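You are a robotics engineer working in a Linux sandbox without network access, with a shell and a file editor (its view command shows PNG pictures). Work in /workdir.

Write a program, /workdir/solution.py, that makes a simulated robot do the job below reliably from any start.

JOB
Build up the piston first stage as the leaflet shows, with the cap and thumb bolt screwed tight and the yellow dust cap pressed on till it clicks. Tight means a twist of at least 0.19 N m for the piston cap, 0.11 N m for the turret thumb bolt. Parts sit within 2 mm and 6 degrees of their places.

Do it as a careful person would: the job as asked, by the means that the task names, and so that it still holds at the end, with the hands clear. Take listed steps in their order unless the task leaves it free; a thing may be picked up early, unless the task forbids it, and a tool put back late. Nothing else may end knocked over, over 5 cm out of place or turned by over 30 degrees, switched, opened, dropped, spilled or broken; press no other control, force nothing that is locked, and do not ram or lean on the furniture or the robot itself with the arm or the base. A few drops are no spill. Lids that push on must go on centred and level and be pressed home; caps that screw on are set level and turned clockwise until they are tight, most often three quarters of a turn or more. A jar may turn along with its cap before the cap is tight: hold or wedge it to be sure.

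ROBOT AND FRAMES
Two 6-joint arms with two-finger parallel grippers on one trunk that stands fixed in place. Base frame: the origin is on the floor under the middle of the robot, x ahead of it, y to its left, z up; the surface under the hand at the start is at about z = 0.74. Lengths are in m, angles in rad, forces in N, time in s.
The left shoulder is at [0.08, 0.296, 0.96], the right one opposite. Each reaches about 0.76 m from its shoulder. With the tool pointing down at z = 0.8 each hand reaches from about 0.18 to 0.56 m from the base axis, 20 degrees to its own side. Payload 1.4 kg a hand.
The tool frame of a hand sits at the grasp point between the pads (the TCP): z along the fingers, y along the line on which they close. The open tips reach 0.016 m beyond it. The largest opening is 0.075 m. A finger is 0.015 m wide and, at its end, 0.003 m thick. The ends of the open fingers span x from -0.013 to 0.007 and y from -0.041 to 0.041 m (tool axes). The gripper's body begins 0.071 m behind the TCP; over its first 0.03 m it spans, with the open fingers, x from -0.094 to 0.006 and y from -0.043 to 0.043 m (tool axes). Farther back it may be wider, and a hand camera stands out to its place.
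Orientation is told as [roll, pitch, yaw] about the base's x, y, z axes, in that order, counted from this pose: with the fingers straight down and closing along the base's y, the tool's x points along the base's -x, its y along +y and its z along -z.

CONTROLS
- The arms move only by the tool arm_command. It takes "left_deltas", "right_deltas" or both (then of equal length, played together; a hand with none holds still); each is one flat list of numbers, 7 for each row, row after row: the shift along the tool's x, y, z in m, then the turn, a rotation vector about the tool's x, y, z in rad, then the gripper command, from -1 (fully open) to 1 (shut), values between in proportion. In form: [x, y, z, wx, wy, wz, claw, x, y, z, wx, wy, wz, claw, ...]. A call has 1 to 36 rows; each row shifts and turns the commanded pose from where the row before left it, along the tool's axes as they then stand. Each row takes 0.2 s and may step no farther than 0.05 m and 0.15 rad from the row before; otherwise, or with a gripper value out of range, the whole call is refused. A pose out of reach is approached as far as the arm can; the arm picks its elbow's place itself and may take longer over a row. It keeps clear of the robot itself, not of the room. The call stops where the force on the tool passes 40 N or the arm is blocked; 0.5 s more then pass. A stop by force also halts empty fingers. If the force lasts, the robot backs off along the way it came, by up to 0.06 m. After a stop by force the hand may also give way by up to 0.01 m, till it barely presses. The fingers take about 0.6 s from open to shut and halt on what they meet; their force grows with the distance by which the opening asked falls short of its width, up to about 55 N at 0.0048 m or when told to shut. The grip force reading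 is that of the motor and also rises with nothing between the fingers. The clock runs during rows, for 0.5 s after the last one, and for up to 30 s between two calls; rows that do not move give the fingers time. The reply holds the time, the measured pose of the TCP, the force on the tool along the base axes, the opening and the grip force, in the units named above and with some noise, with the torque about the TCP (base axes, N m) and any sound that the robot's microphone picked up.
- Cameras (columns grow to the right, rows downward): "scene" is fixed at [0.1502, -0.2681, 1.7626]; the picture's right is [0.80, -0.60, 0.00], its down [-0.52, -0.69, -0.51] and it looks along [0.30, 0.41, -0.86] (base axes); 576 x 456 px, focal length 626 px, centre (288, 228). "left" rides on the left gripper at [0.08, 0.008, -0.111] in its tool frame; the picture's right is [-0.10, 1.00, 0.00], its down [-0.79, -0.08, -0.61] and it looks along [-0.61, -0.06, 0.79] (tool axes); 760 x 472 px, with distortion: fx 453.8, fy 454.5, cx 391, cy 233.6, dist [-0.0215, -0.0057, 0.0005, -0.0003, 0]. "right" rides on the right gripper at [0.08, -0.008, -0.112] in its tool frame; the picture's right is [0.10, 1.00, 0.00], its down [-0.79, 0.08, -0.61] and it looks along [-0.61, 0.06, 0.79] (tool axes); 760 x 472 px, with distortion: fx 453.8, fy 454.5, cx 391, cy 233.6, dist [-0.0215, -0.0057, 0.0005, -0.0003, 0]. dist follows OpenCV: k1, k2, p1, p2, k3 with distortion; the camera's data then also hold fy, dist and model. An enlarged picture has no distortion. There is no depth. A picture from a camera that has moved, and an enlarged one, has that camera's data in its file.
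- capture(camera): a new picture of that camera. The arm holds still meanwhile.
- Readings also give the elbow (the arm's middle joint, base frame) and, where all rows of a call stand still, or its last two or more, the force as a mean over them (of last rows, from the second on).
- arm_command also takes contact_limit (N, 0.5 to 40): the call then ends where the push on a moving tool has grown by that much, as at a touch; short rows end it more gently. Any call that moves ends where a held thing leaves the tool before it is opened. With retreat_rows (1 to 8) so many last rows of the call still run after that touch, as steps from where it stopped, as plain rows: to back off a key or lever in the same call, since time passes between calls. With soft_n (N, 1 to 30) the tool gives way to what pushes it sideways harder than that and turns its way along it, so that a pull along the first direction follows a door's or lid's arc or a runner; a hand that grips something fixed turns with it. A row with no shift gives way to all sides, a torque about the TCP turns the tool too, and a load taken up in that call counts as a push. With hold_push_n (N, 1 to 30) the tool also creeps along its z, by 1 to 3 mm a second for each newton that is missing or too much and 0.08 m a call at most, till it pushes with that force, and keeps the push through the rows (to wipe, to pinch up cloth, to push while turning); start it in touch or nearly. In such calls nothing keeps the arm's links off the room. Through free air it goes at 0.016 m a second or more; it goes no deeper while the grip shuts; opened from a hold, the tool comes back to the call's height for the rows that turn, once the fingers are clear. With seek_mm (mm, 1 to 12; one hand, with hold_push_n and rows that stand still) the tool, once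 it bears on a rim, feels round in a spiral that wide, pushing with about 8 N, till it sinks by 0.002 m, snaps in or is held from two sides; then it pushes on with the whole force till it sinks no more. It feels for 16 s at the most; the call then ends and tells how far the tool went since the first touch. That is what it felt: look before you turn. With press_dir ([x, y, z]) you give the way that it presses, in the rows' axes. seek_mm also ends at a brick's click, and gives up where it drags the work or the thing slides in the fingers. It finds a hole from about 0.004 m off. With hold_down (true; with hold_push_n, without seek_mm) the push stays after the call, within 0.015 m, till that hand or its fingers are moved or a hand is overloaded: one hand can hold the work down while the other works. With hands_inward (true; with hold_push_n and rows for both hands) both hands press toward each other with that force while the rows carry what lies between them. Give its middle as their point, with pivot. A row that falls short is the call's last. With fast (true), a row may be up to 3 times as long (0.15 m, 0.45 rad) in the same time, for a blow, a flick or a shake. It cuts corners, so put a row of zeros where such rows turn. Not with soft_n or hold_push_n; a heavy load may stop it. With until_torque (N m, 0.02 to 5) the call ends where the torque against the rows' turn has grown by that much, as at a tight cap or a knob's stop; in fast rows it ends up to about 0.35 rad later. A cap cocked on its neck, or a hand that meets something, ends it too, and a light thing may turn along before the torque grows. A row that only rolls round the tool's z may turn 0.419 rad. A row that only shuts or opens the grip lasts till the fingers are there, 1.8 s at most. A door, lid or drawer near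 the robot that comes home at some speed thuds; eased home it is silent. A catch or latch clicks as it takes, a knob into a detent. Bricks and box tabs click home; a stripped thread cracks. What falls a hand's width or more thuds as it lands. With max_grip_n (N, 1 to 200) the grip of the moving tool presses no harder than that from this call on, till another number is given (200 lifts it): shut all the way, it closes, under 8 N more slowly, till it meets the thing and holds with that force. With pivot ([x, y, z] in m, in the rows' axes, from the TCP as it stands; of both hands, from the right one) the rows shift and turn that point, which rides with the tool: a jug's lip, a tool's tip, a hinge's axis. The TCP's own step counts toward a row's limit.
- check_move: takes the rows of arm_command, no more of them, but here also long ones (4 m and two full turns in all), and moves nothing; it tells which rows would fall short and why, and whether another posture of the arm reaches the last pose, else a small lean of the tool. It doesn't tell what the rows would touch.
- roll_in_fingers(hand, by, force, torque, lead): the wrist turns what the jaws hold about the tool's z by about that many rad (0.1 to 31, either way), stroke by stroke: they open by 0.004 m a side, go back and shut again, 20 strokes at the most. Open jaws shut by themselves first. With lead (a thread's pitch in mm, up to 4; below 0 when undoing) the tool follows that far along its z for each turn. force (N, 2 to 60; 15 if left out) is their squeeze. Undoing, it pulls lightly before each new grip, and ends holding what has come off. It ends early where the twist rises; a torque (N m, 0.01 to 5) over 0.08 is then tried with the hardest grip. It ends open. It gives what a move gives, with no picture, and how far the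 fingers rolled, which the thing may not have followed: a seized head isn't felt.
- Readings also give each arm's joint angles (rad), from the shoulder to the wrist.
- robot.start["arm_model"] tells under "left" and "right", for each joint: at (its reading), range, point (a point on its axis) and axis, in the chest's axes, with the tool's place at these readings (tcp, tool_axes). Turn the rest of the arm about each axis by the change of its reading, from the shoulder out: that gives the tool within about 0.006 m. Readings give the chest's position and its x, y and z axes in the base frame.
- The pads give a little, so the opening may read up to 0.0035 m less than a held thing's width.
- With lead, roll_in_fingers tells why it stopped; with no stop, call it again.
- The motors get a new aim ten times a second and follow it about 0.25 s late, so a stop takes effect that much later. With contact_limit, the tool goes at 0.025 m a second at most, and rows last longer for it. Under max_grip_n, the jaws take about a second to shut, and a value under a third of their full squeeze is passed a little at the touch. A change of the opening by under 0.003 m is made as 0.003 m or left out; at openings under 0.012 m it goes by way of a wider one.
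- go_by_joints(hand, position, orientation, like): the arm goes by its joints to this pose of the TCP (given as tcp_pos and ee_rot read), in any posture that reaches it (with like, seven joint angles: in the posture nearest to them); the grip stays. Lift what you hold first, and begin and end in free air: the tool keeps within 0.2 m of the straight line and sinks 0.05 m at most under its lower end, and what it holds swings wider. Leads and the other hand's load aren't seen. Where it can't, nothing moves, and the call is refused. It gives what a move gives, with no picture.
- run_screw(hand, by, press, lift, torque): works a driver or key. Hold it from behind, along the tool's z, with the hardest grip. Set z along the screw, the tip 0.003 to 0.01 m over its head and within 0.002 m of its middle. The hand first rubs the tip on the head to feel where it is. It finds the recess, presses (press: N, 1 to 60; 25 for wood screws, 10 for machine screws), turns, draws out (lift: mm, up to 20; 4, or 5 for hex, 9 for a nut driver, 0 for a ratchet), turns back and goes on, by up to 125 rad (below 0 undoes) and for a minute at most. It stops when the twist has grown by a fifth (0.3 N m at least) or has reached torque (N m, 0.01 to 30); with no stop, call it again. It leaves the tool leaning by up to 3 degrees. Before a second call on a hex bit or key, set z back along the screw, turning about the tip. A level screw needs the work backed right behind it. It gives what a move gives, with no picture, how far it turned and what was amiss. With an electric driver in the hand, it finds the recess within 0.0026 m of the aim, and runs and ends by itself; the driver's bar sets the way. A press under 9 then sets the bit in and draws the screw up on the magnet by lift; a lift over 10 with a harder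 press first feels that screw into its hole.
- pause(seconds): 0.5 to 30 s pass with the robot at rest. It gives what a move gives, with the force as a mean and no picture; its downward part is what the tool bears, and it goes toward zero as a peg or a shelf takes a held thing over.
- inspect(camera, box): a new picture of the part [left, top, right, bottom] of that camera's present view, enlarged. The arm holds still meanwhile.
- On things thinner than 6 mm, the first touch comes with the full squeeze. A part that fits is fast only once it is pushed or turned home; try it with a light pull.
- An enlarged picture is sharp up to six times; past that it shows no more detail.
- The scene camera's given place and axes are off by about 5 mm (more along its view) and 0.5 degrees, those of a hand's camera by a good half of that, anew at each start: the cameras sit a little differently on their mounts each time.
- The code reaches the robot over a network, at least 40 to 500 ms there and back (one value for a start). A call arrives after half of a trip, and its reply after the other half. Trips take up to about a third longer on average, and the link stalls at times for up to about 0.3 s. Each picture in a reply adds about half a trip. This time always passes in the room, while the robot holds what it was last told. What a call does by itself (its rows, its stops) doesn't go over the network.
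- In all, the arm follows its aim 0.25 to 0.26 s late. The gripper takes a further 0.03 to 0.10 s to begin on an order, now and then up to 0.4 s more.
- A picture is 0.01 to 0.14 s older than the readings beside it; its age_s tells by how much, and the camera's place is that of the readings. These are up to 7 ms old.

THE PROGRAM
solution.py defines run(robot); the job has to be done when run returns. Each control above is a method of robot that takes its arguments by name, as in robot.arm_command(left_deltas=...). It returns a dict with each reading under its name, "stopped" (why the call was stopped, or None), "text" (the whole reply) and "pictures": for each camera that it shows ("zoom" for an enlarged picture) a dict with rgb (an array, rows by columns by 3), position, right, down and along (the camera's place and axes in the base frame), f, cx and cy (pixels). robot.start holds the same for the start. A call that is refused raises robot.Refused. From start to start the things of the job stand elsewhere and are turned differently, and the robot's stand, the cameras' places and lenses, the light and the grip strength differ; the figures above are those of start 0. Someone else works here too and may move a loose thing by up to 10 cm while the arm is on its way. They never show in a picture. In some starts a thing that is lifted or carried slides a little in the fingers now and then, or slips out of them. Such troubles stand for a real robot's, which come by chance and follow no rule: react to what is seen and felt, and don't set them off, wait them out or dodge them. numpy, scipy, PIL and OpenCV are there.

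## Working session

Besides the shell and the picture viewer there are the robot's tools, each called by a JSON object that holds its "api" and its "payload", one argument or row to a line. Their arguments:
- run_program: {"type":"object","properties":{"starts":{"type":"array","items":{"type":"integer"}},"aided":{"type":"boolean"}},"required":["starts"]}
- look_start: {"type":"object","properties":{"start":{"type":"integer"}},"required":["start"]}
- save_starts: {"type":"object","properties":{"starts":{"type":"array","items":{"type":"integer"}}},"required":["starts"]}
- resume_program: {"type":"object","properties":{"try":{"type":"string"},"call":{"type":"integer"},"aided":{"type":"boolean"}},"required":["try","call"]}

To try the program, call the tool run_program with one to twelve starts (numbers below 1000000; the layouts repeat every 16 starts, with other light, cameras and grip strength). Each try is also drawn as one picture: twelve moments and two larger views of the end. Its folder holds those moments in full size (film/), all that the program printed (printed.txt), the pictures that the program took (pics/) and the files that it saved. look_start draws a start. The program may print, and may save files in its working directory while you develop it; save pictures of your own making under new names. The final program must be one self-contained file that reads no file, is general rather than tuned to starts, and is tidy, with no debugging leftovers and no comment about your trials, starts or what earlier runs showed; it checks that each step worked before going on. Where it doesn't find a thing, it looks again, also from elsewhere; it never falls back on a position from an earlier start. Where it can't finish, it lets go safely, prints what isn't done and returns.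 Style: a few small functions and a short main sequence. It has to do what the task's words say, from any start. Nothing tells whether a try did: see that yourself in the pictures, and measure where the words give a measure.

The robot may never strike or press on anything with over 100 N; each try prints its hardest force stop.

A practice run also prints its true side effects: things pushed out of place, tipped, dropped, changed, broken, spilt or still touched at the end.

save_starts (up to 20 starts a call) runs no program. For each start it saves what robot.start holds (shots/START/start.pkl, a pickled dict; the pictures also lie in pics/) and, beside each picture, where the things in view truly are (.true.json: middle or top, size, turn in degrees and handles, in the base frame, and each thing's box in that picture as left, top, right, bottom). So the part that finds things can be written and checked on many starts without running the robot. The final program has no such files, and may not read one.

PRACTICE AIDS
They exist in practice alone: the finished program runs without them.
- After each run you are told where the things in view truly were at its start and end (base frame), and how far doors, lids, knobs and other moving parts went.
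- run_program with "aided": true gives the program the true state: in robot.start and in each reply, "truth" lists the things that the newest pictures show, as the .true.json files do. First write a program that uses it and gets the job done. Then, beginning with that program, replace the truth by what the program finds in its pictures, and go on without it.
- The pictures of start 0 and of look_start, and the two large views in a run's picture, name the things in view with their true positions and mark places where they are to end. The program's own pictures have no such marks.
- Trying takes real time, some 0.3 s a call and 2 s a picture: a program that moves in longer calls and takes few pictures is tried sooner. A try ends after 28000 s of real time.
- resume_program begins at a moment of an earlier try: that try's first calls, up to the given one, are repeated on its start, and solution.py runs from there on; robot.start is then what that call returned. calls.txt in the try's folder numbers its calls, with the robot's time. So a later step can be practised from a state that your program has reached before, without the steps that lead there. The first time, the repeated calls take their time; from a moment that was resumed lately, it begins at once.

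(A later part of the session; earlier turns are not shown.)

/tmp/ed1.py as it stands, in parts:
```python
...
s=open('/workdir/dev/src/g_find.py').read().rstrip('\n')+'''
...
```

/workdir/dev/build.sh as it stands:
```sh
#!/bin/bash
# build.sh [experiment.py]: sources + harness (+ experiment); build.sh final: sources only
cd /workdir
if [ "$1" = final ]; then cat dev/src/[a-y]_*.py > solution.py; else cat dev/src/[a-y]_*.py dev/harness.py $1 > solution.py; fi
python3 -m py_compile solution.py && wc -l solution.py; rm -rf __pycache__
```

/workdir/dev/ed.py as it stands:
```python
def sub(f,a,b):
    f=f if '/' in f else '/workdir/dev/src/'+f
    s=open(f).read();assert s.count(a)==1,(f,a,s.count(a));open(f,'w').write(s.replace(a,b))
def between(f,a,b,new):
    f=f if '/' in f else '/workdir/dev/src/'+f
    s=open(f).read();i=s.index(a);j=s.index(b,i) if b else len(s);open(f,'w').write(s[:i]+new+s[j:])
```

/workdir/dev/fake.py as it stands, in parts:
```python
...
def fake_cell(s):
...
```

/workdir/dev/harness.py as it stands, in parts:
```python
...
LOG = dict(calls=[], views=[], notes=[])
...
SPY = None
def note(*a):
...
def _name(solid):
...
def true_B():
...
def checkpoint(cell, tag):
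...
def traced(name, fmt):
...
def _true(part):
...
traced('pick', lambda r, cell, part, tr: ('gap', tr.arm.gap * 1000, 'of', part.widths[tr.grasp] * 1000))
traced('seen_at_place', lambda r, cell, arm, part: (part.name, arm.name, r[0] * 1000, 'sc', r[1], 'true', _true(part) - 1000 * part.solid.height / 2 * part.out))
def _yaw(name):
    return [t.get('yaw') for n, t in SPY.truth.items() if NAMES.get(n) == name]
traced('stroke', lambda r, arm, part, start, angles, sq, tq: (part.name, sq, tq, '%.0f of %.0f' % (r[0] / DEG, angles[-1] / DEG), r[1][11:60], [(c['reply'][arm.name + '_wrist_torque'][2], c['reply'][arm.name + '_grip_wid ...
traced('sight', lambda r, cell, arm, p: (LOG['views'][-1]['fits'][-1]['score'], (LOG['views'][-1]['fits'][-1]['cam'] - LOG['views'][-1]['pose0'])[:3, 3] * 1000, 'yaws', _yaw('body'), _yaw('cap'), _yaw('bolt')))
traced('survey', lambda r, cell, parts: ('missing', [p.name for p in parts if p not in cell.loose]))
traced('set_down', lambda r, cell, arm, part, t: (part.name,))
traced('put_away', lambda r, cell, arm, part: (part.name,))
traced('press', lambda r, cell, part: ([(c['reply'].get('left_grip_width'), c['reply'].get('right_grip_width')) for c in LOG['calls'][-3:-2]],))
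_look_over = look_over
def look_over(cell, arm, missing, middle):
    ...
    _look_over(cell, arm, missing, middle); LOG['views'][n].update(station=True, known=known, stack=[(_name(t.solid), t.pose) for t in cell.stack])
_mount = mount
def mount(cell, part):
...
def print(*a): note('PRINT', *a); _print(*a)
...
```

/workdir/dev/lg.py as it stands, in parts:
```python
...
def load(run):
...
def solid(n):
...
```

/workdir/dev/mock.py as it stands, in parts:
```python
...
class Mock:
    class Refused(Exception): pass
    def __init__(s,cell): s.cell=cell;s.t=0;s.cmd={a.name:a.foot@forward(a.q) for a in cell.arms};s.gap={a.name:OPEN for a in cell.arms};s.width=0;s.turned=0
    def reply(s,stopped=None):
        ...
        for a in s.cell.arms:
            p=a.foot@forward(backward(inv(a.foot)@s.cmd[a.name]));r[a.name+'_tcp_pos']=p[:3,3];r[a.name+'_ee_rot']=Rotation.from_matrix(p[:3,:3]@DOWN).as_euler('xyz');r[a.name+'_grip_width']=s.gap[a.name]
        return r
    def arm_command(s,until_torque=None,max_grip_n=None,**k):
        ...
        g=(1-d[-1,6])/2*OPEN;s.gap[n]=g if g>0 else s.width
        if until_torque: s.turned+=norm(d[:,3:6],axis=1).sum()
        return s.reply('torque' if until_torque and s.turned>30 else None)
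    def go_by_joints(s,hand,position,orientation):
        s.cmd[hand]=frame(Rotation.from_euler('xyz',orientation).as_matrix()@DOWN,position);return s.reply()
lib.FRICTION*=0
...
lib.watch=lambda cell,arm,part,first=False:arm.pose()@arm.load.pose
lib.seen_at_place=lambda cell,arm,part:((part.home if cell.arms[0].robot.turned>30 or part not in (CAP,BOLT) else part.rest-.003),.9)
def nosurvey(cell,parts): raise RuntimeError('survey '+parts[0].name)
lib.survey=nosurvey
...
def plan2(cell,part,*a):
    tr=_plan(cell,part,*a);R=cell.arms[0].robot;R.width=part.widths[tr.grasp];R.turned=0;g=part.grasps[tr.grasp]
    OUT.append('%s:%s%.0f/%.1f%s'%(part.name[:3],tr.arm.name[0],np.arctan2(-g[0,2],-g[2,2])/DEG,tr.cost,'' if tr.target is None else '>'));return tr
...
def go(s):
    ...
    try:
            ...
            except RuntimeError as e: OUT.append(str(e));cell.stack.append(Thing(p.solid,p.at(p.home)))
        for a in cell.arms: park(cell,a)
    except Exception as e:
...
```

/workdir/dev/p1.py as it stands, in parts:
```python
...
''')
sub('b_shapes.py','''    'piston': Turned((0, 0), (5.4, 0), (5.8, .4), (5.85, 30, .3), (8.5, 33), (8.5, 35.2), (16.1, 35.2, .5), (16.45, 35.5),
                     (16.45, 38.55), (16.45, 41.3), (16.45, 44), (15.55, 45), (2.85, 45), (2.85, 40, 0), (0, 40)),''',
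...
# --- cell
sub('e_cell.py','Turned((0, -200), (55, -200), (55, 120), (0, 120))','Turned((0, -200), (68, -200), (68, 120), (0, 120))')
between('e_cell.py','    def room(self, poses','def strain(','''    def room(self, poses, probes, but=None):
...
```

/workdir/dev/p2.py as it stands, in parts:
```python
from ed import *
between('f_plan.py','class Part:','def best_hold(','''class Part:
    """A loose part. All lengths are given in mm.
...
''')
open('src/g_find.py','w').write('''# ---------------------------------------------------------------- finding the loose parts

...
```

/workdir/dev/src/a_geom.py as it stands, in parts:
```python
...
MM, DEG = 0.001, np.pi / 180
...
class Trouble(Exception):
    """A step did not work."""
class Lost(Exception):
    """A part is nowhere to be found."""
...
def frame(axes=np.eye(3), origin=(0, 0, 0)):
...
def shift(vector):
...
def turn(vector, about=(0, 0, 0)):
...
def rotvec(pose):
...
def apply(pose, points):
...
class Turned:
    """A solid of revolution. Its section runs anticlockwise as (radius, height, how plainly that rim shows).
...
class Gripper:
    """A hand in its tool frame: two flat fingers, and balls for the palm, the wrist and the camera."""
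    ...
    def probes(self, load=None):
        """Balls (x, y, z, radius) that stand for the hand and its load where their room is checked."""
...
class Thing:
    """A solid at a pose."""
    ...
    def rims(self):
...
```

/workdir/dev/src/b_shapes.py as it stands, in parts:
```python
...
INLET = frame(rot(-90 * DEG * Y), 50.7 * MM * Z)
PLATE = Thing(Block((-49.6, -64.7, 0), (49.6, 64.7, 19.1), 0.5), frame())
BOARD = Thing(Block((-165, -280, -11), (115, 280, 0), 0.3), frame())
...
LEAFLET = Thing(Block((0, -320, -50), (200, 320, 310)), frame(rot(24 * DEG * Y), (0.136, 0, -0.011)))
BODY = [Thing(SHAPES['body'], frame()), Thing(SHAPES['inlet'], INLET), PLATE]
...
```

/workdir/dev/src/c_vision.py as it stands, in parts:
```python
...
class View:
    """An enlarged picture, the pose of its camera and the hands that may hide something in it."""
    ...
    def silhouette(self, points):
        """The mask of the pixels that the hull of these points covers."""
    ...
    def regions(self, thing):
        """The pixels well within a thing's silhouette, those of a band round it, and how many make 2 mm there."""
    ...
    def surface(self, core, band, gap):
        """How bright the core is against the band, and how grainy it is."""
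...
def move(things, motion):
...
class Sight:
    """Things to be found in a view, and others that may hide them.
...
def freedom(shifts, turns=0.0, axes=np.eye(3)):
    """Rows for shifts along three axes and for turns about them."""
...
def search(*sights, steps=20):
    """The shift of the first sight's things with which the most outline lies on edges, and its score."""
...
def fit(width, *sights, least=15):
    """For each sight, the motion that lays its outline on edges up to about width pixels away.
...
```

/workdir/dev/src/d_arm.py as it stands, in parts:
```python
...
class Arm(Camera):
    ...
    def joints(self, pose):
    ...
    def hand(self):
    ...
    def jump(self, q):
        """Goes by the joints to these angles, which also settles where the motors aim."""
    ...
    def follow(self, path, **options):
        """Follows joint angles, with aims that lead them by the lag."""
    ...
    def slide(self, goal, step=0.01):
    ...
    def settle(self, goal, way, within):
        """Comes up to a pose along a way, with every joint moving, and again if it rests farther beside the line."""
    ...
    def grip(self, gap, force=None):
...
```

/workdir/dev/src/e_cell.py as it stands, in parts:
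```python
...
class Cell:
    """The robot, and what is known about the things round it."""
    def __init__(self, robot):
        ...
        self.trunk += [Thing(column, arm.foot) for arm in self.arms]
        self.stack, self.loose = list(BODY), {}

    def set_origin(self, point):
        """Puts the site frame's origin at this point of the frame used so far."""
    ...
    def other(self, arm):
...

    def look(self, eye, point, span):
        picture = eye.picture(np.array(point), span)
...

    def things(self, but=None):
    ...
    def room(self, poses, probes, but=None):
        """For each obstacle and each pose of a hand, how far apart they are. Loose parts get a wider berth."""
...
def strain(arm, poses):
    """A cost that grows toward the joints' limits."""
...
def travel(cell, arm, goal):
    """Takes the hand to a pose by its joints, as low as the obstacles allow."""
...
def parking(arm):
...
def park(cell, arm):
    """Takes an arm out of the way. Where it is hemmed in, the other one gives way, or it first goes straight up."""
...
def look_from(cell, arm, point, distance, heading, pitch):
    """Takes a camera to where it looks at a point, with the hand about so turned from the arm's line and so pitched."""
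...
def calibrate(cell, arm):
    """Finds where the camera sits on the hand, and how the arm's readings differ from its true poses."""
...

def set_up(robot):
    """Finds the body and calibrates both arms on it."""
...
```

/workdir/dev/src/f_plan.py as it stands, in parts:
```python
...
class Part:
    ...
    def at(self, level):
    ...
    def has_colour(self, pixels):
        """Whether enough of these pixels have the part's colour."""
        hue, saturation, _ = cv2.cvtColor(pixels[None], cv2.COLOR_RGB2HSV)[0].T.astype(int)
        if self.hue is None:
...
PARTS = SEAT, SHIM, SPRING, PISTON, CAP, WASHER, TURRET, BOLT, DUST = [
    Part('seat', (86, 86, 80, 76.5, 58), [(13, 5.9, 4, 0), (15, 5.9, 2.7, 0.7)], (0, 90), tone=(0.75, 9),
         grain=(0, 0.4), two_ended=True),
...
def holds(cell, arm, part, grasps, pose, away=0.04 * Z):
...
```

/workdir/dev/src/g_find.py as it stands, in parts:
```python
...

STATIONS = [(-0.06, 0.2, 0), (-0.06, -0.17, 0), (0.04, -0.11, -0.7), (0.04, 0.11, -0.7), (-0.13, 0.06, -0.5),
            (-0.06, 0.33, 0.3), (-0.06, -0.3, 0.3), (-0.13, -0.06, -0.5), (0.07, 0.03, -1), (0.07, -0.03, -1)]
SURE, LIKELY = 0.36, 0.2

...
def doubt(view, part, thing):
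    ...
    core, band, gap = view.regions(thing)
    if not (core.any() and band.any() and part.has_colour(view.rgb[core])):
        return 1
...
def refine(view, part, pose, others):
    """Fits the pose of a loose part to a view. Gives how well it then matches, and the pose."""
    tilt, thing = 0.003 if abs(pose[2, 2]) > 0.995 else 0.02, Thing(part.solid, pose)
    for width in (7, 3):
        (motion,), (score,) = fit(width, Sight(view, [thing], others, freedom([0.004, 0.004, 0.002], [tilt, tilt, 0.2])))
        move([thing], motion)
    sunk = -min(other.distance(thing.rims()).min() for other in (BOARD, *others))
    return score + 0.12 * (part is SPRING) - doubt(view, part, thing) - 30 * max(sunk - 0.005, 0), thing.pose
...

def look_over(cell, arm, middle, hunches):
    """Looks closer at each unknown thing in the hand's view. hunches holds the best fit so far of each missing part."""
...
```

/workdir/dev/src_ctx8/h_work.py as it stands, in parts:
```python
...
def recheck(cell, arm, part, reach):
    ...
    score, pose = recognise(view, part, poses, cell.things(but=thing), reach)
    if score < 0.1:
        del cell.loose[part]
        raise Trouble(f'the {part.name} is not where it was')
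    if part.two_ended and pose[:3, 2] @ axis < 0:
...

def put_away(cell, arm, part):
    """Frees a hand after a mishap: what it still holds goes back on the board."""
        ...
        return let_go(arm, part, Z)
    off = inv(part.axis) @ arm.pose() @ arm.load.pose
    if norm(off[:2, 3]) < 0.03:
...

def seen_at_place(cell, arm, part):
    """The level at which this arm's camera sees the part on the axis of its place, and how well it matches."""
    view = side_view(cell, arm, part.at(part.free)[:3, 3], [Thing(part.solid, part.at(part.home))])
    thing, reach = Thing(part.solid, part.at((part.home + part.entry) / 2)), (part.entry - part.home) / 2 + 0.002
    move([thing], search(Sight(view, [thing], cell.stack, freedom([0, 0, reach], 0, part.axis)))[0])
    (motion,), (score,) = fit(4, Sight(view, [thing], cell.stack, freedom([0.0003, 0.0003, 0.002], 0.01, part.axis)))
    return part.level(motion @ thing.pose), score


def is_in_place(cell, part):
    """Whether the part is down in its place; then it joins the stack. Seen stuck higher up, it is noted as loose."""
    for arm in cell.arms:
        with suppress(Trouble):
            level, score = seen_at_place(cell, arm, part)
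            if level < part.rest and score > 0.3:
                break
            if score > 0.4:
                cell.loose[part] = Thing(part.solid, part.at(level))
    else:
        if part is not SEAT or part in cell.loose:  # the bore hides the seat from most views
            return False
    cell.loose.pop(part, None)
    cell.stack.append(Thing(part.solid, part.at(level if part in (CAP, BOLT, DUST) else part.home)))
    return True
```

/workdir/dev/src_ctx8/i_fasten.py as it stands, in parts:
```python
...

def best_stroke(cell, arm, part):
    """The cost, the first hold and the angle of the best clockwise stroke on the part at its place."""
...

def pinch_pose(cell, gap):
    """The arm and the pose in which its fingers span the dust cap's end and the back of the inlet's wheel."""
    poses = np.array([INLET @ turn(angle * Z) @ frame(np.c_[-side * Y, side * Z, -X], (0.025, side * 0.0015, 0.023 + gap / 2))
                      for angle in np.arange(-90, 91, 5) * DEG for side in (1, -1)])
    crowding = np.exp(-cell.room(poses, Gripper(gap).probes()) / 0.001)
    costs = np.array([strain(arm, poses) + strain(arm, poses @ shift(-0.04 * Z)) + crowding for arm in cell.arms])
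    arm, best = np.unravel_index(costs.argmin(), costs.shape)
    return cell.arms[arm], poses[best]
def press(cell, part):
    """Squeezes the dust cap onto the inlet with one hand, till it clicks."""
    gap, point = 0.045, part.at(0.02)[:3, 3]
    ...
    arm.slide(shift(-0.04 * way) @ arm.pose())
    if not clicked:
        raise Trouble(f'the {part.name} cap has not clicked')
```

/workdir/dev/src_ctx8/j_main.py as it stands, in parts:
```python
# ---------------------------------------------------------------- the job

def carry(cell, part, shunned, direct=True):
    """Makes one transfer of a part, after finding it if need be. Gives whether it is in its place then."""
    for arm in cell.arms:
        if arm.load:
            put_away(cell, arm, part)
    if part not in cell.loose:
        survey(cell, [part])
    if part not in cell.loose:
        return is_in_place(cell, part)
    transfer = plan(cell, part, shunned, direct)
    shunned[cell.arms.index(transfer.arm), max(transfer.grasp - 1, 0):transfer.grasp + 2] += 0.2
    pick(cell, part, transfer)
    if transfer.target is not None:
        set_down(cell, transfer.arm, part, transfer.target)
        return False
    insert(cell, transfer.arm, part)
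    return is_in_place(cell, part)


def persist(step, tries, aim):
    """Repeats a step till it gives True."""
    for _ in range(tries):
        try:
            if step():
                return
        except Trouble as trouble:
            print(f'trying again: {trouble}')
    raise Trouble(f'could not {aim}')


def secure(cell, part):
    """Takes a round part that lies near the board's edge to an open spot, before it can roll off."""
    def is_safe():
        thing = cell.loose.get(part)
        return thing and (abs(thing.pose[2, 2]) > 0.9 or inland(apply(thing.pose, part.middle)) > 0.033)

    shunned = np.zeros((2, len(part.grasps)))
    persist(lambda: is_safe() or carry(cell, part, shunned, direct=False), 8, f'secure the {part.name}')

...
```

```bash
cd /workdir/dev; cat > p3.py <<'E'
from ed import *
sub('b_shapes.py','''PLATE = Thing(''','''MOUTH = Thing(Turned((0, 85.9), (6.45, 85.9), (6.45, 86), (0, 86)), frame())
PLATE = Thing(''')
sub('e_cell.py','''        self.stack, self.loose = list(BODY), {}
''','''        self.stack, self.loose, self.mistakes = list(BODY), {}, []
''')
sub('e_cell.py','''    def look(self, eye''','''    def is_placed(self, part):
        return any(thing.solid is part.solid for thing in self.stack)

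    def knows(self, part):
        return part in self.loose or self.is_placed(part)

    def look(self, eye''')
sub('f_plan.py','''        hue, saturation, _ = cv2''','''        if not len(pixels):
            return False
        hue, saturation, _ = cv2''')
between('g_find.py','STATIONS = ','SURE, LIKELY','''STATIONS = [(0, 0.24, -0.7, 0.15), (-0.06, 0.24, -1.3, 0.15), (-0.13, 0.17, 0.6, -0.25), (-0.06, 0.24, -0.7, 0.15),
            (0, 0.24, 0.6, 0.15), (-0.13, 0.24, 0.6, 0.15), (-0.06, 0.03, -1.3, 0.15), (-0.19, 0.03, -0.7, -0.25)]
''')
sub('g_find.py','''    if not (core.any() and band.any() and part.has_colour(view.rgb[core])):''','''    if not (band.any() and part.has_colour(view.rgb[core])):''')
sub('g_find.py','for other in (BOARD, *others))','for other in (BOARD, LEAFLET, *others))')
sub('g_find.py','''    tilt, thing = 0.003 if abs(pose[2, 2]) > 0.995 else 0.02, Thing(part.solid, pose)
    for width in (7, 3):
        (motion,), (score,) = fit(width, Sight(view, [thing], others, freedom([0.004, 0.004, 0.002], [tilt, tilt, 0.2])))
''','''    tilt, thing = 0.003 if abs(pose[2, 2]) > 0.995 else 0.02, Thing(part.solid, pose)
    slack = freedom([0.004, 0.004, 0.002], [tilt, tilt, 0.2])
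    for width in (7, 3):
        (motion,), (score,) = fit(width, Sight(view, [thing], others, slack))
''')
between('g_find.py','def look_over(',None,'''def identify(cell, view, point, parts):
    """Which of these parts the thing at a point is most like: how well it matches, its pose and the part."""
    fits = []
    for part in parts:
        score, pose = recognise(view, part, guesses(part, view, point), cell.things(), 0.02)
        mistakes = sum(wrong is part and norm(place - pose[:3, 3]) < 0.03 for wrong, place in cell.mistakes)
        fits.append((score - 0.12 * mistakes, pose, part))
    return max(fits, key=lambda found: found[0])


def look_over(cell, arm, middle, hunches):
    """Looks closer at each unknown thing in the hand's view. hunches holds the best fit yet of each missing part."""
    overview, tried = Overview(cell.look(arm, middle, 1), cell.trunk[0]), 0
    while hunches:
        depths = overview.blobs([*cell.stack, *cell.loose.values()]) * (tried == 0)
        depth, point = depths.max(), Overview.PLACES[np.unravel_index(depths.argmax(), depths.shape)]
        if depth < 0.0065:
            break
        distances = norm(Overview.PLACES - point, axis=-1)
        tried = tried + (distances < depth + 0.012)
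        parts = [part for part in hunches if 0.6 * part.solid.radius < depth < 2 * part.solid.radius + 0.008
                 and part.has_colour(overview.rgb[distances < 0.014])]
        if parts:
            score, pose, part = identify(cell, cell.look(arm, point, 0.06 + 2.5 * depth), point, parts)
            hunches[part] = max(hunches[part], (score, pose), key=lambda found: found[0])
            if score > SURE:
                cell.loose[part] = Thing(part.solid, hunches.pop(part)[1])


def survey(cell, parts):
    """Looks over the board and the table round it, from one station after another, till these parts are found."""
    hunches = dict.fromkeys(parts, (0, None))
    for (x, y, heading, pitch), arm in product(STATIONS, cell.arms):
        if hunches:
            with suppress(Trouble):
                middle = np.array([x, y * arm.side, 0])
                if y < 0.1 or cell.other(arm).pose()[1, 3] * arm.side > -0.1:
                    park(cell, cell.other(arm))
                look_from(cell, arm, middle, 0.33, heading * arm.side, pitch)
                look_over(cell, arm, middle, hunches)
    cell.loose.update({part: Thing(part.solid, pose) for part, (score, pose) in hunches.items() if score > LIKELY})


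''')
sub('h_work.py','''    if score < 0.1:
        del cell.loose[part]
''','''    if score < LIKELY:
        cell.mistakes.append((part, cell.loose.pop(part).pose[:3, 3]))
''')
between('h_work.py','def put_away(','    off = inv(part.axis) @ arm.pose()','''def put_away(cell, arm):
    """Frees a hand after a mishap: what it still holds goes back on the board."""
    part = next(part for part in PARTS if part.solid is arm.load.solid)
    if arm.gap < 0.005:
        let_go(arm, part, Z)
        if norm(arm.pose()[:2, 3]) < 0.09:
            check_place(cell, cell.other(arm), part)
        return
''')
between('h_work.py','def seen_at_place(',None,'''def seen_at_place(cell, arm, part):
    """The level at which this arm's camera sees the part on the axis of its place; infinite if it does not."""
    view = side_view(cell, arm, part.at(part.free)[:3, 3], [Thing(part.solid, part.at(part.home))])
    thing, reach = Thing(part.solid, part.at((part.home + part.entry) / 2)), (part.entry - part.home) / 2 + 0.002
    move([thing], search(Sight(view, [thing], cell.stack, freedom([0, 0, reach], 0, part.axis)))[0])
    (motion,), (score,) = fit(4, Sight(view, [thing], cell.stack, freedom([0.0003, 0.0003, 0.002], 0.01, part.axis)))
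    level = part.level(motion @ thing.pose)
    seen = score > (0.3 if level < part.rest else 0.4) and part.has_colour(view.rgb[view.silhouette(thing.rims()) > 0])
    return level if seen else np.inf


def bore_is_filled(cell, arm):
    """The empty bore looks dark. The white seat lies too deep in it to be seen, but its wall mirrors the seat."""
    park(cell, cell.other(arm))
    look_from(cell, arm, 0.08 * Z, 0.28, 0, 0.45)
    view = side_view(cell, arm, 0.08 * Z, [])
    return view.surface(*view.regions(MOUTH))[0] > 0.36


def check_place(cell, arm, part):
    """Adds the part to the stack if it is seen down in its place. Seen stuck higher up, it is noted as loose."""
    cell.loose[part], level = Thing(part.solid, part.at(part.free)), np.inf
    for eye in (arm, cell.other(arm)):
        if level > part.rest:
            with suppress(Trouble):
                level = min(level, seen_at_place(cell, eye, part))
    del cell.loose[part]
    if part.rest < level < np.inf:
        cell.loose[part] = Thing(part.solid, part.at(level))
    elif bore_is_filled(cell, cell.other(arm)) if part is SEAT else level < part.rest:
        cell.stack.append(Thing(part.solid, part.at(level if part.thread or part is DUST else part.home)))


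''')
between('i_fasten.py','def best_stroke(','def pinch_pose(','''def stands_proud(cell, arm, part):
    """Looks anew at the last part of the stack. Gives how far it stands above its home."""
    look_from(cell, arm, part.at(part.free)[:3, 3], 0.28, 0, 0.45)
    cell.stack.pop()
    check_place(cell, arm, part)
    return part.level(cell.stack[-1].pose) - part.home if cell.is_placed(part) else np.inf


def best_stroke(cell, arm, part):
    """The cost, the hand's first pose and the angle of the best clockwise stroke on the part at its place."""
    grasps = np.array([shift(0.005 * grasp[:3, 2] * [1, 1, 0]) @ grasp for grasp in part.grasps])
    poses, costs = holds(cell, arm, part, grasps, part.at(part.home + 0.001))
    options = []
    for count in range(3, 13):
        total = costs[(np.arange(24)[:, None] - np.arange(count)) % 24].max(1) + 6 / count + 1 + grasps[:, 2, 2]
        options.append((total.min(), poses[np.unravel_index(total.argmin(), total.shape)], (count - 1) * 15 * DEG))
    return min(options, key=lambda option: option[0])


def arc(arm, start, angles):
    """The joint angles that turn a hand clockwise about the body's axis, bearing down a little."""
    return arm.joints(np.array([shift(-min(angle / 0.3, 1) * MM * Z) @ turn(-angle * Z) @ start for angle in angles]))


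def take_hold(arm, part, start, squeeze):
    """Opens the fingers, turns the hand back to where its strokes start and shuts them on the part."""
    arm.grip(part.gap - 0.005)
    turned = -rotvec(arm.pose() @ inv(start))[2]
    arm.follow(arc(arm, start, [*np.linspace(turned, 0, 2 + int(abs(turned) / 0.135))[1:], 0]))
    arm.grip(0, squeeze)
    if arm.gap < 2 * part.solid.radius - 0.0045:
        raise Trouble(f'the fingers missed the {part.name}')


def turn_home(arm, part, start, stroke, level):
    """Runs the part down in light strokes, then turns on bit by bit. Gives whether it got well beyond tight."""
    turns, tight = part.thread
    left = 2 * np.pi * min(turns, (level - part.home) / MM) - 1.2
    while left > -7.5:
        running = left > 0.15 and arm.twist < 0.16
        angle = min(left, stroke) if running else stroke
        take_hold(arm, part, start, 22 if running else 200)
        if running:
            arm.follow(arc(arm, start, np.linspace(0, angle, 2 + int(angle / 0.135))[1:]))
        else:
            for step in np.arange(0.07, angle, 0.07):
                arm.follow(arc(arm, start, [step]))
                if arm.twist > tight + 0.14:
                    return True
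        left -= angle
    return False


def screw(cell, part):
    """Screws the part down. Gives whether it then is tight and is seen to be home."""
    _, start, stroke, arm = min(((*best_stroke(cell, arm, part), arm) for arm in cell.arms), key=lambda way: way[0])
    pose, tight = cell.stack[-1].pose, False
    park(cell, cell.other(arm))
    arm.grip(part.gap - 0.005)
    travel(cell, arm, shift(0.04 * Z) @ start)
    sight(cell, arm, pose[:3, 3])
    with suppress(Trouble):
        arm.slide(start)
        sight(cell, arm, pose[:3, 3])
        arm.settle(start, -Z, 0.0015)
        tight = turn_home(arm, part, start, stroke, part.level(pose))
    let_go(arm, part, Z)
    if stands_proud(cell, arm, part) > 0.0008 or not tight:
        return False
    cell.stack[-1].pose = part.at(part.home)
    return True


''')
between('i_fasten.py','def pinch_pose(','''    arm, best = np.unravel''','''def pinch_pose(cell, gap):
    """The arm and the pose in which its fingers span the dust cap's end and the back of the inlet's wheel."""
    grasps = [frame(np.c_[-side * Y, side * Z, -X], (0.025, side * 0.0015, 0.023 + gap / 2)) for side in (1, -1)]
    poses = np.array([INLET @ turn(angle * DEG * Z) @ grasp for angle in range(-90, 91, 5) for grasp in grasps])
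    crowding = np.exp(-cell.room(poses, Gripper(gap).probes()).min(0) / 0.001)
    costs = np.array([strain(arm, poses) + strain(arm, poses @ shift(-0.04 * Z)) + crowding for arm in cell.arms])
''')
sub('i_fasten.py','"""Squeezes the dust cap onto the inlet with one hand, till it clicks."""','"""Squeezes the dust cap onto the inlet with one hand. Gives whether it has clicked home."""')
sub('i_fasten.py','''    if not clicked:
        raise Trouble(f'the {part.name} cap has not clicked')
''','''    return stands_proud(cell, arm, part) < 0.002 and clicked
''')
open('src/j_main.py','w').write('''# ---------------------------------------------------------------- the job

def find(cell, part):
    """Looks for a part on the board, then in its place, then among the things that were taken for other parts."""
    survey(cell, [part])
    if not cell.knows(part):
        check_place(cell, cell.arms[0], part)
    if not cell.knows(part):
        cell.loose.clear()
        survey(cell, [other for other in PARTS if not cell.is_placed(other)])
    if not cell.knows(part):
        raise Lost(f'the {part.name} is nowhere to be seen')


def carry(cell, part, shunned, direct):
    """Takes a loose part to its place, or to a rest on the way there."""
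    transfer = plan(cell, part, shunned, direct)
    shunned[cell.arms.index(transfer.arm), max(transfer.grasp - 1, 0):transfer.grasp + 2] += 0.2
    pick(cell, part, transfer)
    if transfer.target is None:
        insert(cell, transfer.arm, part)
        check_place(cell, cell.other(transfer.arm), part)
    else:
        set_down(cell, transfer.arm, part, transfer.target)


def advance(cell, part, shunned, direct=True):
    """Takes the next step with a part. Gives whether it is then in its place and made fast."""
    for arm in cell.arms:
        if arm.load:
            put_away(cell, arm)
    if not cell.knows(part):
        find(cell, part)
    if part in cell.loose:
        carry(cell, part, shunned, direct)
    if not cell.is_placed(part):
        return False
    return screw(cell, part) if part.thread else part is not DUST or press(cell, part)


def persist(step, tries):
    """Repeats a step till it gives True. Gives whether it did."""
    for _ in range(tries):
        try:
            if step():
                return True
        except Trouble as trouble:
            print(f'trying again: {trouble}')
    return False


def secure(cell, part):
    """Takes a round part that lies near the board's edge to an open spot, before it can roll off."""
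    def is_safe():
        thing = cell.loose.get(part)
        return thing and (abs(thing.pose[2, 2]) > 0.9 or inland(apply(thing.pose, part.middle)) > 0.033)

    shunned = np.zeros((2, len(part.grasps)))
    persist(lambda: is_safe() or advance(cell, part, shunned, direct=False), 6)


def mount(cell, part):
    shunned = np.zeros((2, len(part.grasps)))
    if not persist(lambda: advance(cell, part, shunned), 14):
        raise Trouble(f'the {part.name} could not be mounted')


def withdraw(cell):
    """Puts down what the hands may still hold and takes them out of the way."""
    for arm in cell.arms:
        persist(lambda: not arm.load or put_away(cell, arm), 3)
        persist(lambda: not park(cell, arm), 3)


def run(robot):
    cell, left = Cell(robot), list(PARTS)
    try:
        set_up(cell)
        survey(cell, PARTS)
        secure(cell, CAP)
        while left:
            mount(cell, left[0])
            left.pop(0)
    except (Trouble, Lost) as trouble:
        print(f'{trouble}; not done: {", ".join(part.name for part in left)}')
    withdraw(cell)
''')
between('e_cell.py','def set_up(',None,'''def set_up(cell):
    """Finds the body and calibrates both arms on it."""
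    cell.set_origin((0.455, 0, 0.751))
    view = View(cell.scene.lens, cell.scene.mount, [arm.hand() for arm in cell.arms])
    cell.set_origin(search(Sight(view, [*BODY, BOARD], [], freedom([0.16, 0.16, 0])))[0][:3, 3])
    for arm in cell.arms:
        arm.jump(parking(arm))
    for arm in cell.arms:
        calibrate(cell, arm)


''')
# mock
sub('/workdir/dev/mock.py',"r[a.name+'_grip_width']=s.gap[a.name]","r[a.name+'_grip_width']=s.gap[a.name];r[a.name+'_wrist_torque']=[0,0,.5*(s.turned>s.need and s.gap[a.name]==s.width)]")
sub('/workdir/dev/mock.py',"s.width=0;s.turned=0","s.width=0;s.turned=0;s.need=99")
sub('/workdir/dev/mock.py',"if until_torque: s.turned+=norm(d[:,3:6],axis=1).sum()","if g==0 and not any(a.load for a in s.cell.arms): s.turned+=norm(d[:,3:6],axis=1).sum()")
sub('/workdir/dev/mock.py',"s.reply('torque' if until_torque and s.turned>30 else None)","s.reply()")
between('/workdir/dev/mock.py',"lib.seen_at_place=","def nosurvey","""lib.seen_at_place=lambda cell,arm,part:part.home+(max(cell.arms[0].robot.need-cell.arms[0].robot.turned,0)/6283 if part.thread else 0)
lib.side_view=lambda *a:type('V',(),dict(regions=lambda s,t:(),surface=lambda s:[1]))()
_bs=lib.turn_home
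def th(arm,part,start,stroke,level):
    arm.robot.width=2*part.solid.radius;OUT.append('[%s lean %.0f stroke %.0f]'%(arm.name[0],np.degrees(np.arccos(-start[2,2])),np.degrees(stroke)));return _bs(arm,part,start,stroke,level)
lib.turn_home=th
""")
sub('/workdir/dev/mock.py',"R.turned=0;","R.turned=0;R.need=part.thread[0]*6.283 if part.thread else 99;")
sub('/workdir/dev/mock.py',"        for a in cell.arms: park(cell,a)","        lib.withdraw(cell)")
E
python3 p3.py; time python3 mock.py
```

```text
0 710s cap:l-90/1.7> sea:l-38/1.0 shi:l-23/0.5 spr:l-30/0.3 pis:l-30/0.2 cap:l-60/0.5 [l lean 38 stroke 105] was:l-30/0.5 tur:l-30/0.4 bol:l-38/0.4 [l lean 45 stroke 105] dus:r-52/2.1
1 721s cap:l112/1.9> sea:r-15/0.3 shi:r-7/0.4 spr:r-0/0.1 pis:r15/0.1 cap:r45/0.4 [r lean 8 stroke 165] was:r-0/0.3 tur:r-7/0.2 bol:r-15/0.1 [r lean 8 stroke 165] dus:l-52/3.6> dus:l90/1.3
2 724s sea:l-23/0.4 shi:l-23/0.4 spr:r-15/0.1 pis:l128/3.6> pis:l-75/0.6 cap:l-75/0.6 [r lean 8 stroke 165] was:r-15/0.3 tur:r-15/0.3 bol:r-23/0.2 [r lean 23 stroke 105] dus:r-52/2.8> dus:r75/0.6
3 738s cap:l52/3.1> sea:l-38/0.6 shi:l-30/0.5 spr:l-82/1.4 pis:l-30/0.3 cap:l-38/0.3 [l lean 38 stroke 90] was:l-38/0.6 tur:r-38/0.5 bol:l-38/0.4 [l lean 45 stroke 90] dus:r30/0.5
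4 723s cap:l90/1.7> sea:l-23/0.4 shi:l-23/0.4 spr:r-23/0.2 pis:l-23/0.1 cap:l-60/0.5 [r lean 8 stroke 165] was:r-15/0.3 tur:l-23/0.3 bol:l-30/0.3 [r lean 23 stroke 105] dus:l-52/2.6> dus:l75/0.6
5 713s cap:l90/1.7> sea:l-0/0.2 shi:l-0/0.3 spr:l-7/0.1 pis:l-15/0.1 cap:l45/0.4 [l lean 8 stroke 165] was:l-15/0.3 tur:l-15/0.3 bol:l-30/0.3 [l lean 23 stroke 120] dus:r-52/2.6> dus:r75/0.6
6 706s cap:l-112/1.9> sea:l-38/0.5 shi:l-30/0.5 spr:l-82/1.1 pis:l-30/0.2 cap:r60/0.5 [r lean 30 stroke 120] was:r-23/0.4 tur:r-23/0.4 bol:r-30/0.3 [r lean 38 stroke 105] dus:r30/0.5
7 684s sea:l-30/0.4 shi:r-15/0.4 spr:l-30/0.2 pis:l-30/0.2 cap:l-68/0.5 [r lean 8 stroke 165] was:r-15/0.3 tur:r-23/0.4 bol:r-15/0.2 [r lean 15 stroke 120] dus:r-52/2.8> dus:r75/0.6
8 709s cap:l-60/1.7> sea:r-23/0.4 shi:r-15/0.4 spr:l-30/0.3 pis:l-30/0.2 cap:r-15/0.1 [r lean 8 stroke 165] was:r-15/0.3 tur:r-15/0.3 bol:r-15/0.2 [r lean 15 stroke 120] dus:r-52/2.6> dus:r75/0.6
9 692s sea:l-23/0.4 shi:l-23/0.5 spr:l-30/0.3 pis:l-30/0.2 cap:l60/0.6 [l lean 38 stroke 105] was:l-30/0.5 tur:r-45/0.6 bol:l-38/0.4 [l lean 45 stroke 105] dus:r-52/2.1
10 707s cap:l-90/1.7> sea:r15/3.1 shi:r-23/0.5 spr:r-0/0.1 pis:r-7/0.1 cap:l-60/0.5 [r lean 8 stroke 165] was:r-0/0.3 tur:r7/0.3 bol:r-15/0.1 [r lean 8 stroke 165] dus:r-52/3.5> dus:r90/1.6
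11 718s cap:l90/1.7> sea:l-38/0.5 shi:l-38/0.6 spr:l-38/0.6 pis:l-38/0.3 cap:l-60/0.5 [r lean 38 stroke 90] was:r-30/0.6 tur:r-38/0.5 bol:r-38/0.4 [r lean 45 stroke 90] dus:r30/0.5
12 699s sea:r-0/0.2 shi:r-0/0.3 spr:r-0/0.1 pis:l-23/0.1 cap:l-82/0.6 [r lean 8 stroke 165] was:r-0/0.3 tur:r-7/0.5 bol:r-15/0.1 [r lean 8 stroke 165] dus:l-52/3.6> dus:l90/1.3
13 733s cap:l-90/1.7> sea:l-15/0.3 shi:l-15/0.4 spr:l-15/0.1 pis:l-15/0.1 cap:l-60/0.5 [l lean 15 stroke 165] was:l-15/0.4 tur:r30/0.4 bol:l-23/0.2 [l lean 23 stroke 105] dus:r-52/2.6> dus:r75/0.6
14 677s sea:r-0/0.2 shi:r-0/0.3 spr:r-7/0.1 pis:r-7/0.1 cap:r60/0.7 [r lean 8 stroke 165] was:r-0/0.3 tur:r-7/0.2 bol:l-30/0.3 [r lean 8 stroke 165] dus:r52/11.3> dus:l90/1.3
15 682s sea:r-23/0.4 shi:l-30/0.5 spr:r-23/0.2 pis:l-30/0.2 cap:l52/0.6 [r lean 30 stroke 120] was:r-23/0.4 tur:r-23/0.4 bol:r-30/0.3 [r lean 38 stroke 105] dus:r30/0.6
real	1m37.887s
user	3m7.468s
sys	0m0.548s
```

```bash
cd /workdir/dev; cat > p4.py <<'E'
from ed import *
H='/workdir/dev/harness.py'
between(H,"traced('seen_at_place'","def _yaw(","""traced('seen_at_place', lambda r, cell, arm, part: (part.name, arm.name, r * 1000, 'sc', LOG['views'][-1]['fits'][-1]['score'], 'true', _true(part) - 1000 * part.solid.height / 2 * part.out))
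_surface = View.surface
def _sf(self, *a):
    self.last_surface = r = _surface(self, *a); LOG['surface'] = r; return r
View.surface = _sf
traced('bore_is_filled', lambda r, *a: (r, LOG['surface']))
traced('stands_proud', lambda r, cell, arm, part: (part.name, r * 1000, 'yaws', _yaw('body')))
traced('screw', lambda r, cell, part: (part.name, r))
""")
between(H,"traced('stroke'","traced('sight'","""_take_hold = take_hold; TW = []
def take_hold(arm, part, start, squeeze):
    _flush(arm)
    try: _take_hold(arm, part, start, squeeze)
    finally: TW.extend([SPY.n, 'hold %d gap %.1f off %s' % (squeeze, arm.gap * 1000, np.round((arm.pose() - start)[:3, 3] * 1000, 1))])
def _flush(arm):
    if TW:
        note('  ' + TW[1], 'twists', [c['reply'][arm.name + '_wrist_torque'][2] for c in LOG['calls'] if c['n'] >= TW[0] and 'left_tcp_pos' in c['reply']], 'F', SPY.last.get(arm.name + '_wrist_force')); TW.clear()
_turn_home = turn_home
def turn_home(arm, part, start, stroke, level):
    note('turn_home', part.name, arm.name, 'lean %.0f stroke %.0f level %.1f' % (np.arccos(-start[2, 2]) / DEG, stroke / DEG, level * 1000))
    try: return _turn_home(arm, part, start, stroke, level)
    except Trouble as e: note('TROUBLE', e); raise
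    finally: _flush(arm)
""")
sub(H,"traced('put_away', lambda r, cell, arm, part: (part.name,))","traced('put_away', lambda r, cell, arm: (arm.name,))")
between(H,"traced('press'","_look_over = ","""traced('press', lambda r, cell, part: (r, [(c['reply'].get('left_grip_width'), c['reply'].get('right_grip_width'), 'snap' in c['reply']['text']) for c in LOG['calls'] if c['kw'].get('max_grip_n') == 200][-1:]))
""")
between(H,"def look_over(cell","_mount = mount","""def look_over(cell, arm, middle, hunches):
    note('station', arm.name, middle, [p.name for p in hunches]); n = len(LOG['views']); known = [(_name(t.solid), t.pose) for t in cell.loose.values()]
    _look_over(cell, arm, middle, hunches); LOG['views'][n].update(station=True, known=known, stack=[(_name(t.solid), t.pose) for t in cell.stack])
""")
open('e9.py','w').write('''_advance = advance
def advance(*a, **k):
    if SPY.t > 1650: raise Lost('harness time cap')
    pickle.dump(LOG, open('log.pkl', 'wb'))
    return _advance(*a, **k)
_set_up = set_up
def set_up(cell):
    _set_up(cell)
    if SPY.truth: LOG['B'] = true_B(); note('origin err', (inv(cell.arms[0].base)[:3, 3] - true_B()) * 1000)
_survey = survey
def survey(cell, parts):
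    _survey(cell, parts)
    if len(parts) == 9: LOG['survey_truth'] = dict(SPY.truth); checkpoint(cell, 'setup')
''')
E
python3 p4.py; ./build.sh dev/e9.py; cd /workdir; python3 - <<'E'
import ast,sys
src=open('solution.py').read()
import importlib.util
spec=importlib.util.spec_from_file_location('s','solution.py');m=importlib.util.module_from_spec(spec);spec.loader.exec_module(m);print('ok')
E
rm -rf __pycache__; which pyflakes flake8 pylint; python3 -c "import pyflakes"
```

```text
1704 solution.py
ok
which: no pyflakes in (/usr/local/sbin:/usr/local/bin:/usr/sbin:/usr/bin:/sbin:/bin)
which: no flake8 in (/usr/local/sbin:/usr/local/bin:/usr/sbin:/usr/bin:/sbin:/bin)
which: no pylint in (/usr/local/sbin:/usr/local/bin:/usr/sbin:/usr/bin:/sbin:/bin)
Traceback (most recent call last):
  File "<string>", line 1, in <module>
    import pyflakes
ModuleNotFoundError: No module named 'pyflakes'
```

```bash
cd /workdir/dev; cat > lint.py <<'E'
import ast,sys,builtins,symtable,collections
src=open('/workdir/solution.py').read();top=symtable.symtable(src,'s','exec')
G={s.get_name() for s in top.get_symbols() if s.is_assigned() or s.is_imported() or s.is_namespace()}|set(dir(builtins));used=set()
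def walk(t):
    for s in t.get_symbols():
        if s.is_referenced() and (s.is_global() or t is top):
            used.add(s.get_name())
            if s.get_name() not in G: print('undefined',s.get_name(),'in',t.get_name())
        if t.get_type()=='function' and s.is_local() and not s.is_referenced() and not s.get_name().startswith(('_','.')) and s.get_name()!='self' and not any(s.get_name() in [x.get_name() for x in c.get_symbols()] for c in t.get_children()): print('unused',s.get_name(),'in',t.get_name())
    for c in t.get_children(): walk(c)
walk(top)
print('unused globals',sorted(G-used-set(dir(builtins))))
if 'dev harness' not in src: print('long',[(i+1,len(l)) for i,l in enumerate(src.split('\n')) if len(l)>120])
E
./build.sh final; python3 lint.py; ./build.sh dev/e9.py; python3 lint.py | grep undef
cat > t46.py <<'E'
from sv import *
import lib
exec(open('/workdir/dev/fake.py').read())
L=load('020_start50');cell,B=fake_cell(2);true=dict(cell.loose);cell.loose={}
S=[r for r in L['views'] if r.get('station')];Bl=[r for r in L['views'] if 'blob' in r]
def look(eye,point,span):
    if span==1: return view(L,st)
    return view(L,min([r for r in Bl if np.allclose(r['pose0'],st['pose0'])],key=lambda r:norm(r['point']-point)))
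cell.look=look;h=dict.fromkeys(PARTS,(0,None));t=time.time()
for st in S: look_over(cell,cell.arms[0],0,h);print([p.name for p in h],time.time()-t)
for p in cell.loose: print(p.name,(apply(cell.loose[p].pose,p.middle)-apply(true[p].pose,p.middle))*1000)
ck={l.split()[-1]:int(l[1:].split()[0]) for l in L['notes'] if 'CHECKPOINT' in l};print(ck)
for p in PARTS:
    if p.name not in ck: break
    r=[r for r in L['views'] if r['n']<=ck[p.name]][-1];cell.look=lambda *a:view(L,r);lib.look_from=lambda *a:None
    try: print(p.name,seen_at_place(cell,cell.arms[0],p))
    except Trouble as e: print(e)
    cell.stack.append(Thing(p.solid,p.at(p.home)))
E
python3 t46.py
```

```text
1535 solution.py
unused eye in outline
unused eye in outline
unused step in outline
unused side in finger
unused x in finger
unused smooth in __init__
unused motion in outline
unused motion in line
unused angle in line
unused end in settle
unused column in __init__
unused but in things
unused pose in table
unused away in table
unused motions in recognise
unused start in arc
unused grasps in pinch_pose
unused crowding in pinch_pose
unused globals ['BOLT', 'PISTON', 'SHIM', 'TABLE', 'TURRET', 'WASHER', 'run']
long []
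1704 solution.py
['piston', 'turret', 'bolt', 'dust'] 9.386014699935913
['piston', 'turret', 'bolt'] 11.608686685562134
['turret', 'bolt'] 12.64968466758728
[] 14.382827520370483
[] 14.421456575393677
[] 14.460312843322754
cap [ 0.28 -0.08  1.69]
spring [-0.47 -3.79 -3.26]
shim [0.   0.01 1.22]
washer [-3.09 -0.09  0.05]
seat [ 1.32 -2.    0.05]
dust [-3.15 -5.63 -0.07]
piston [0.48 1.54 4.83]
turret [-2.46  1.2   1.04]
bolt [-3.84  1.31  1.69]
{'setup': 102, 'seat': 137, 'shim': 185, 'spring': 212, 'piston': 290}
seat 0.07037332734122904
shim 0.07811378193760009
spring 0.08110667091278986
piston 0.07394429187035939
```

```bash
cd /workdir; sed -i '/^TABLE = /d' dev/src/b_shapes.py; dev/build.sh dev/e9.py
```

```text
1703 solution.py
```

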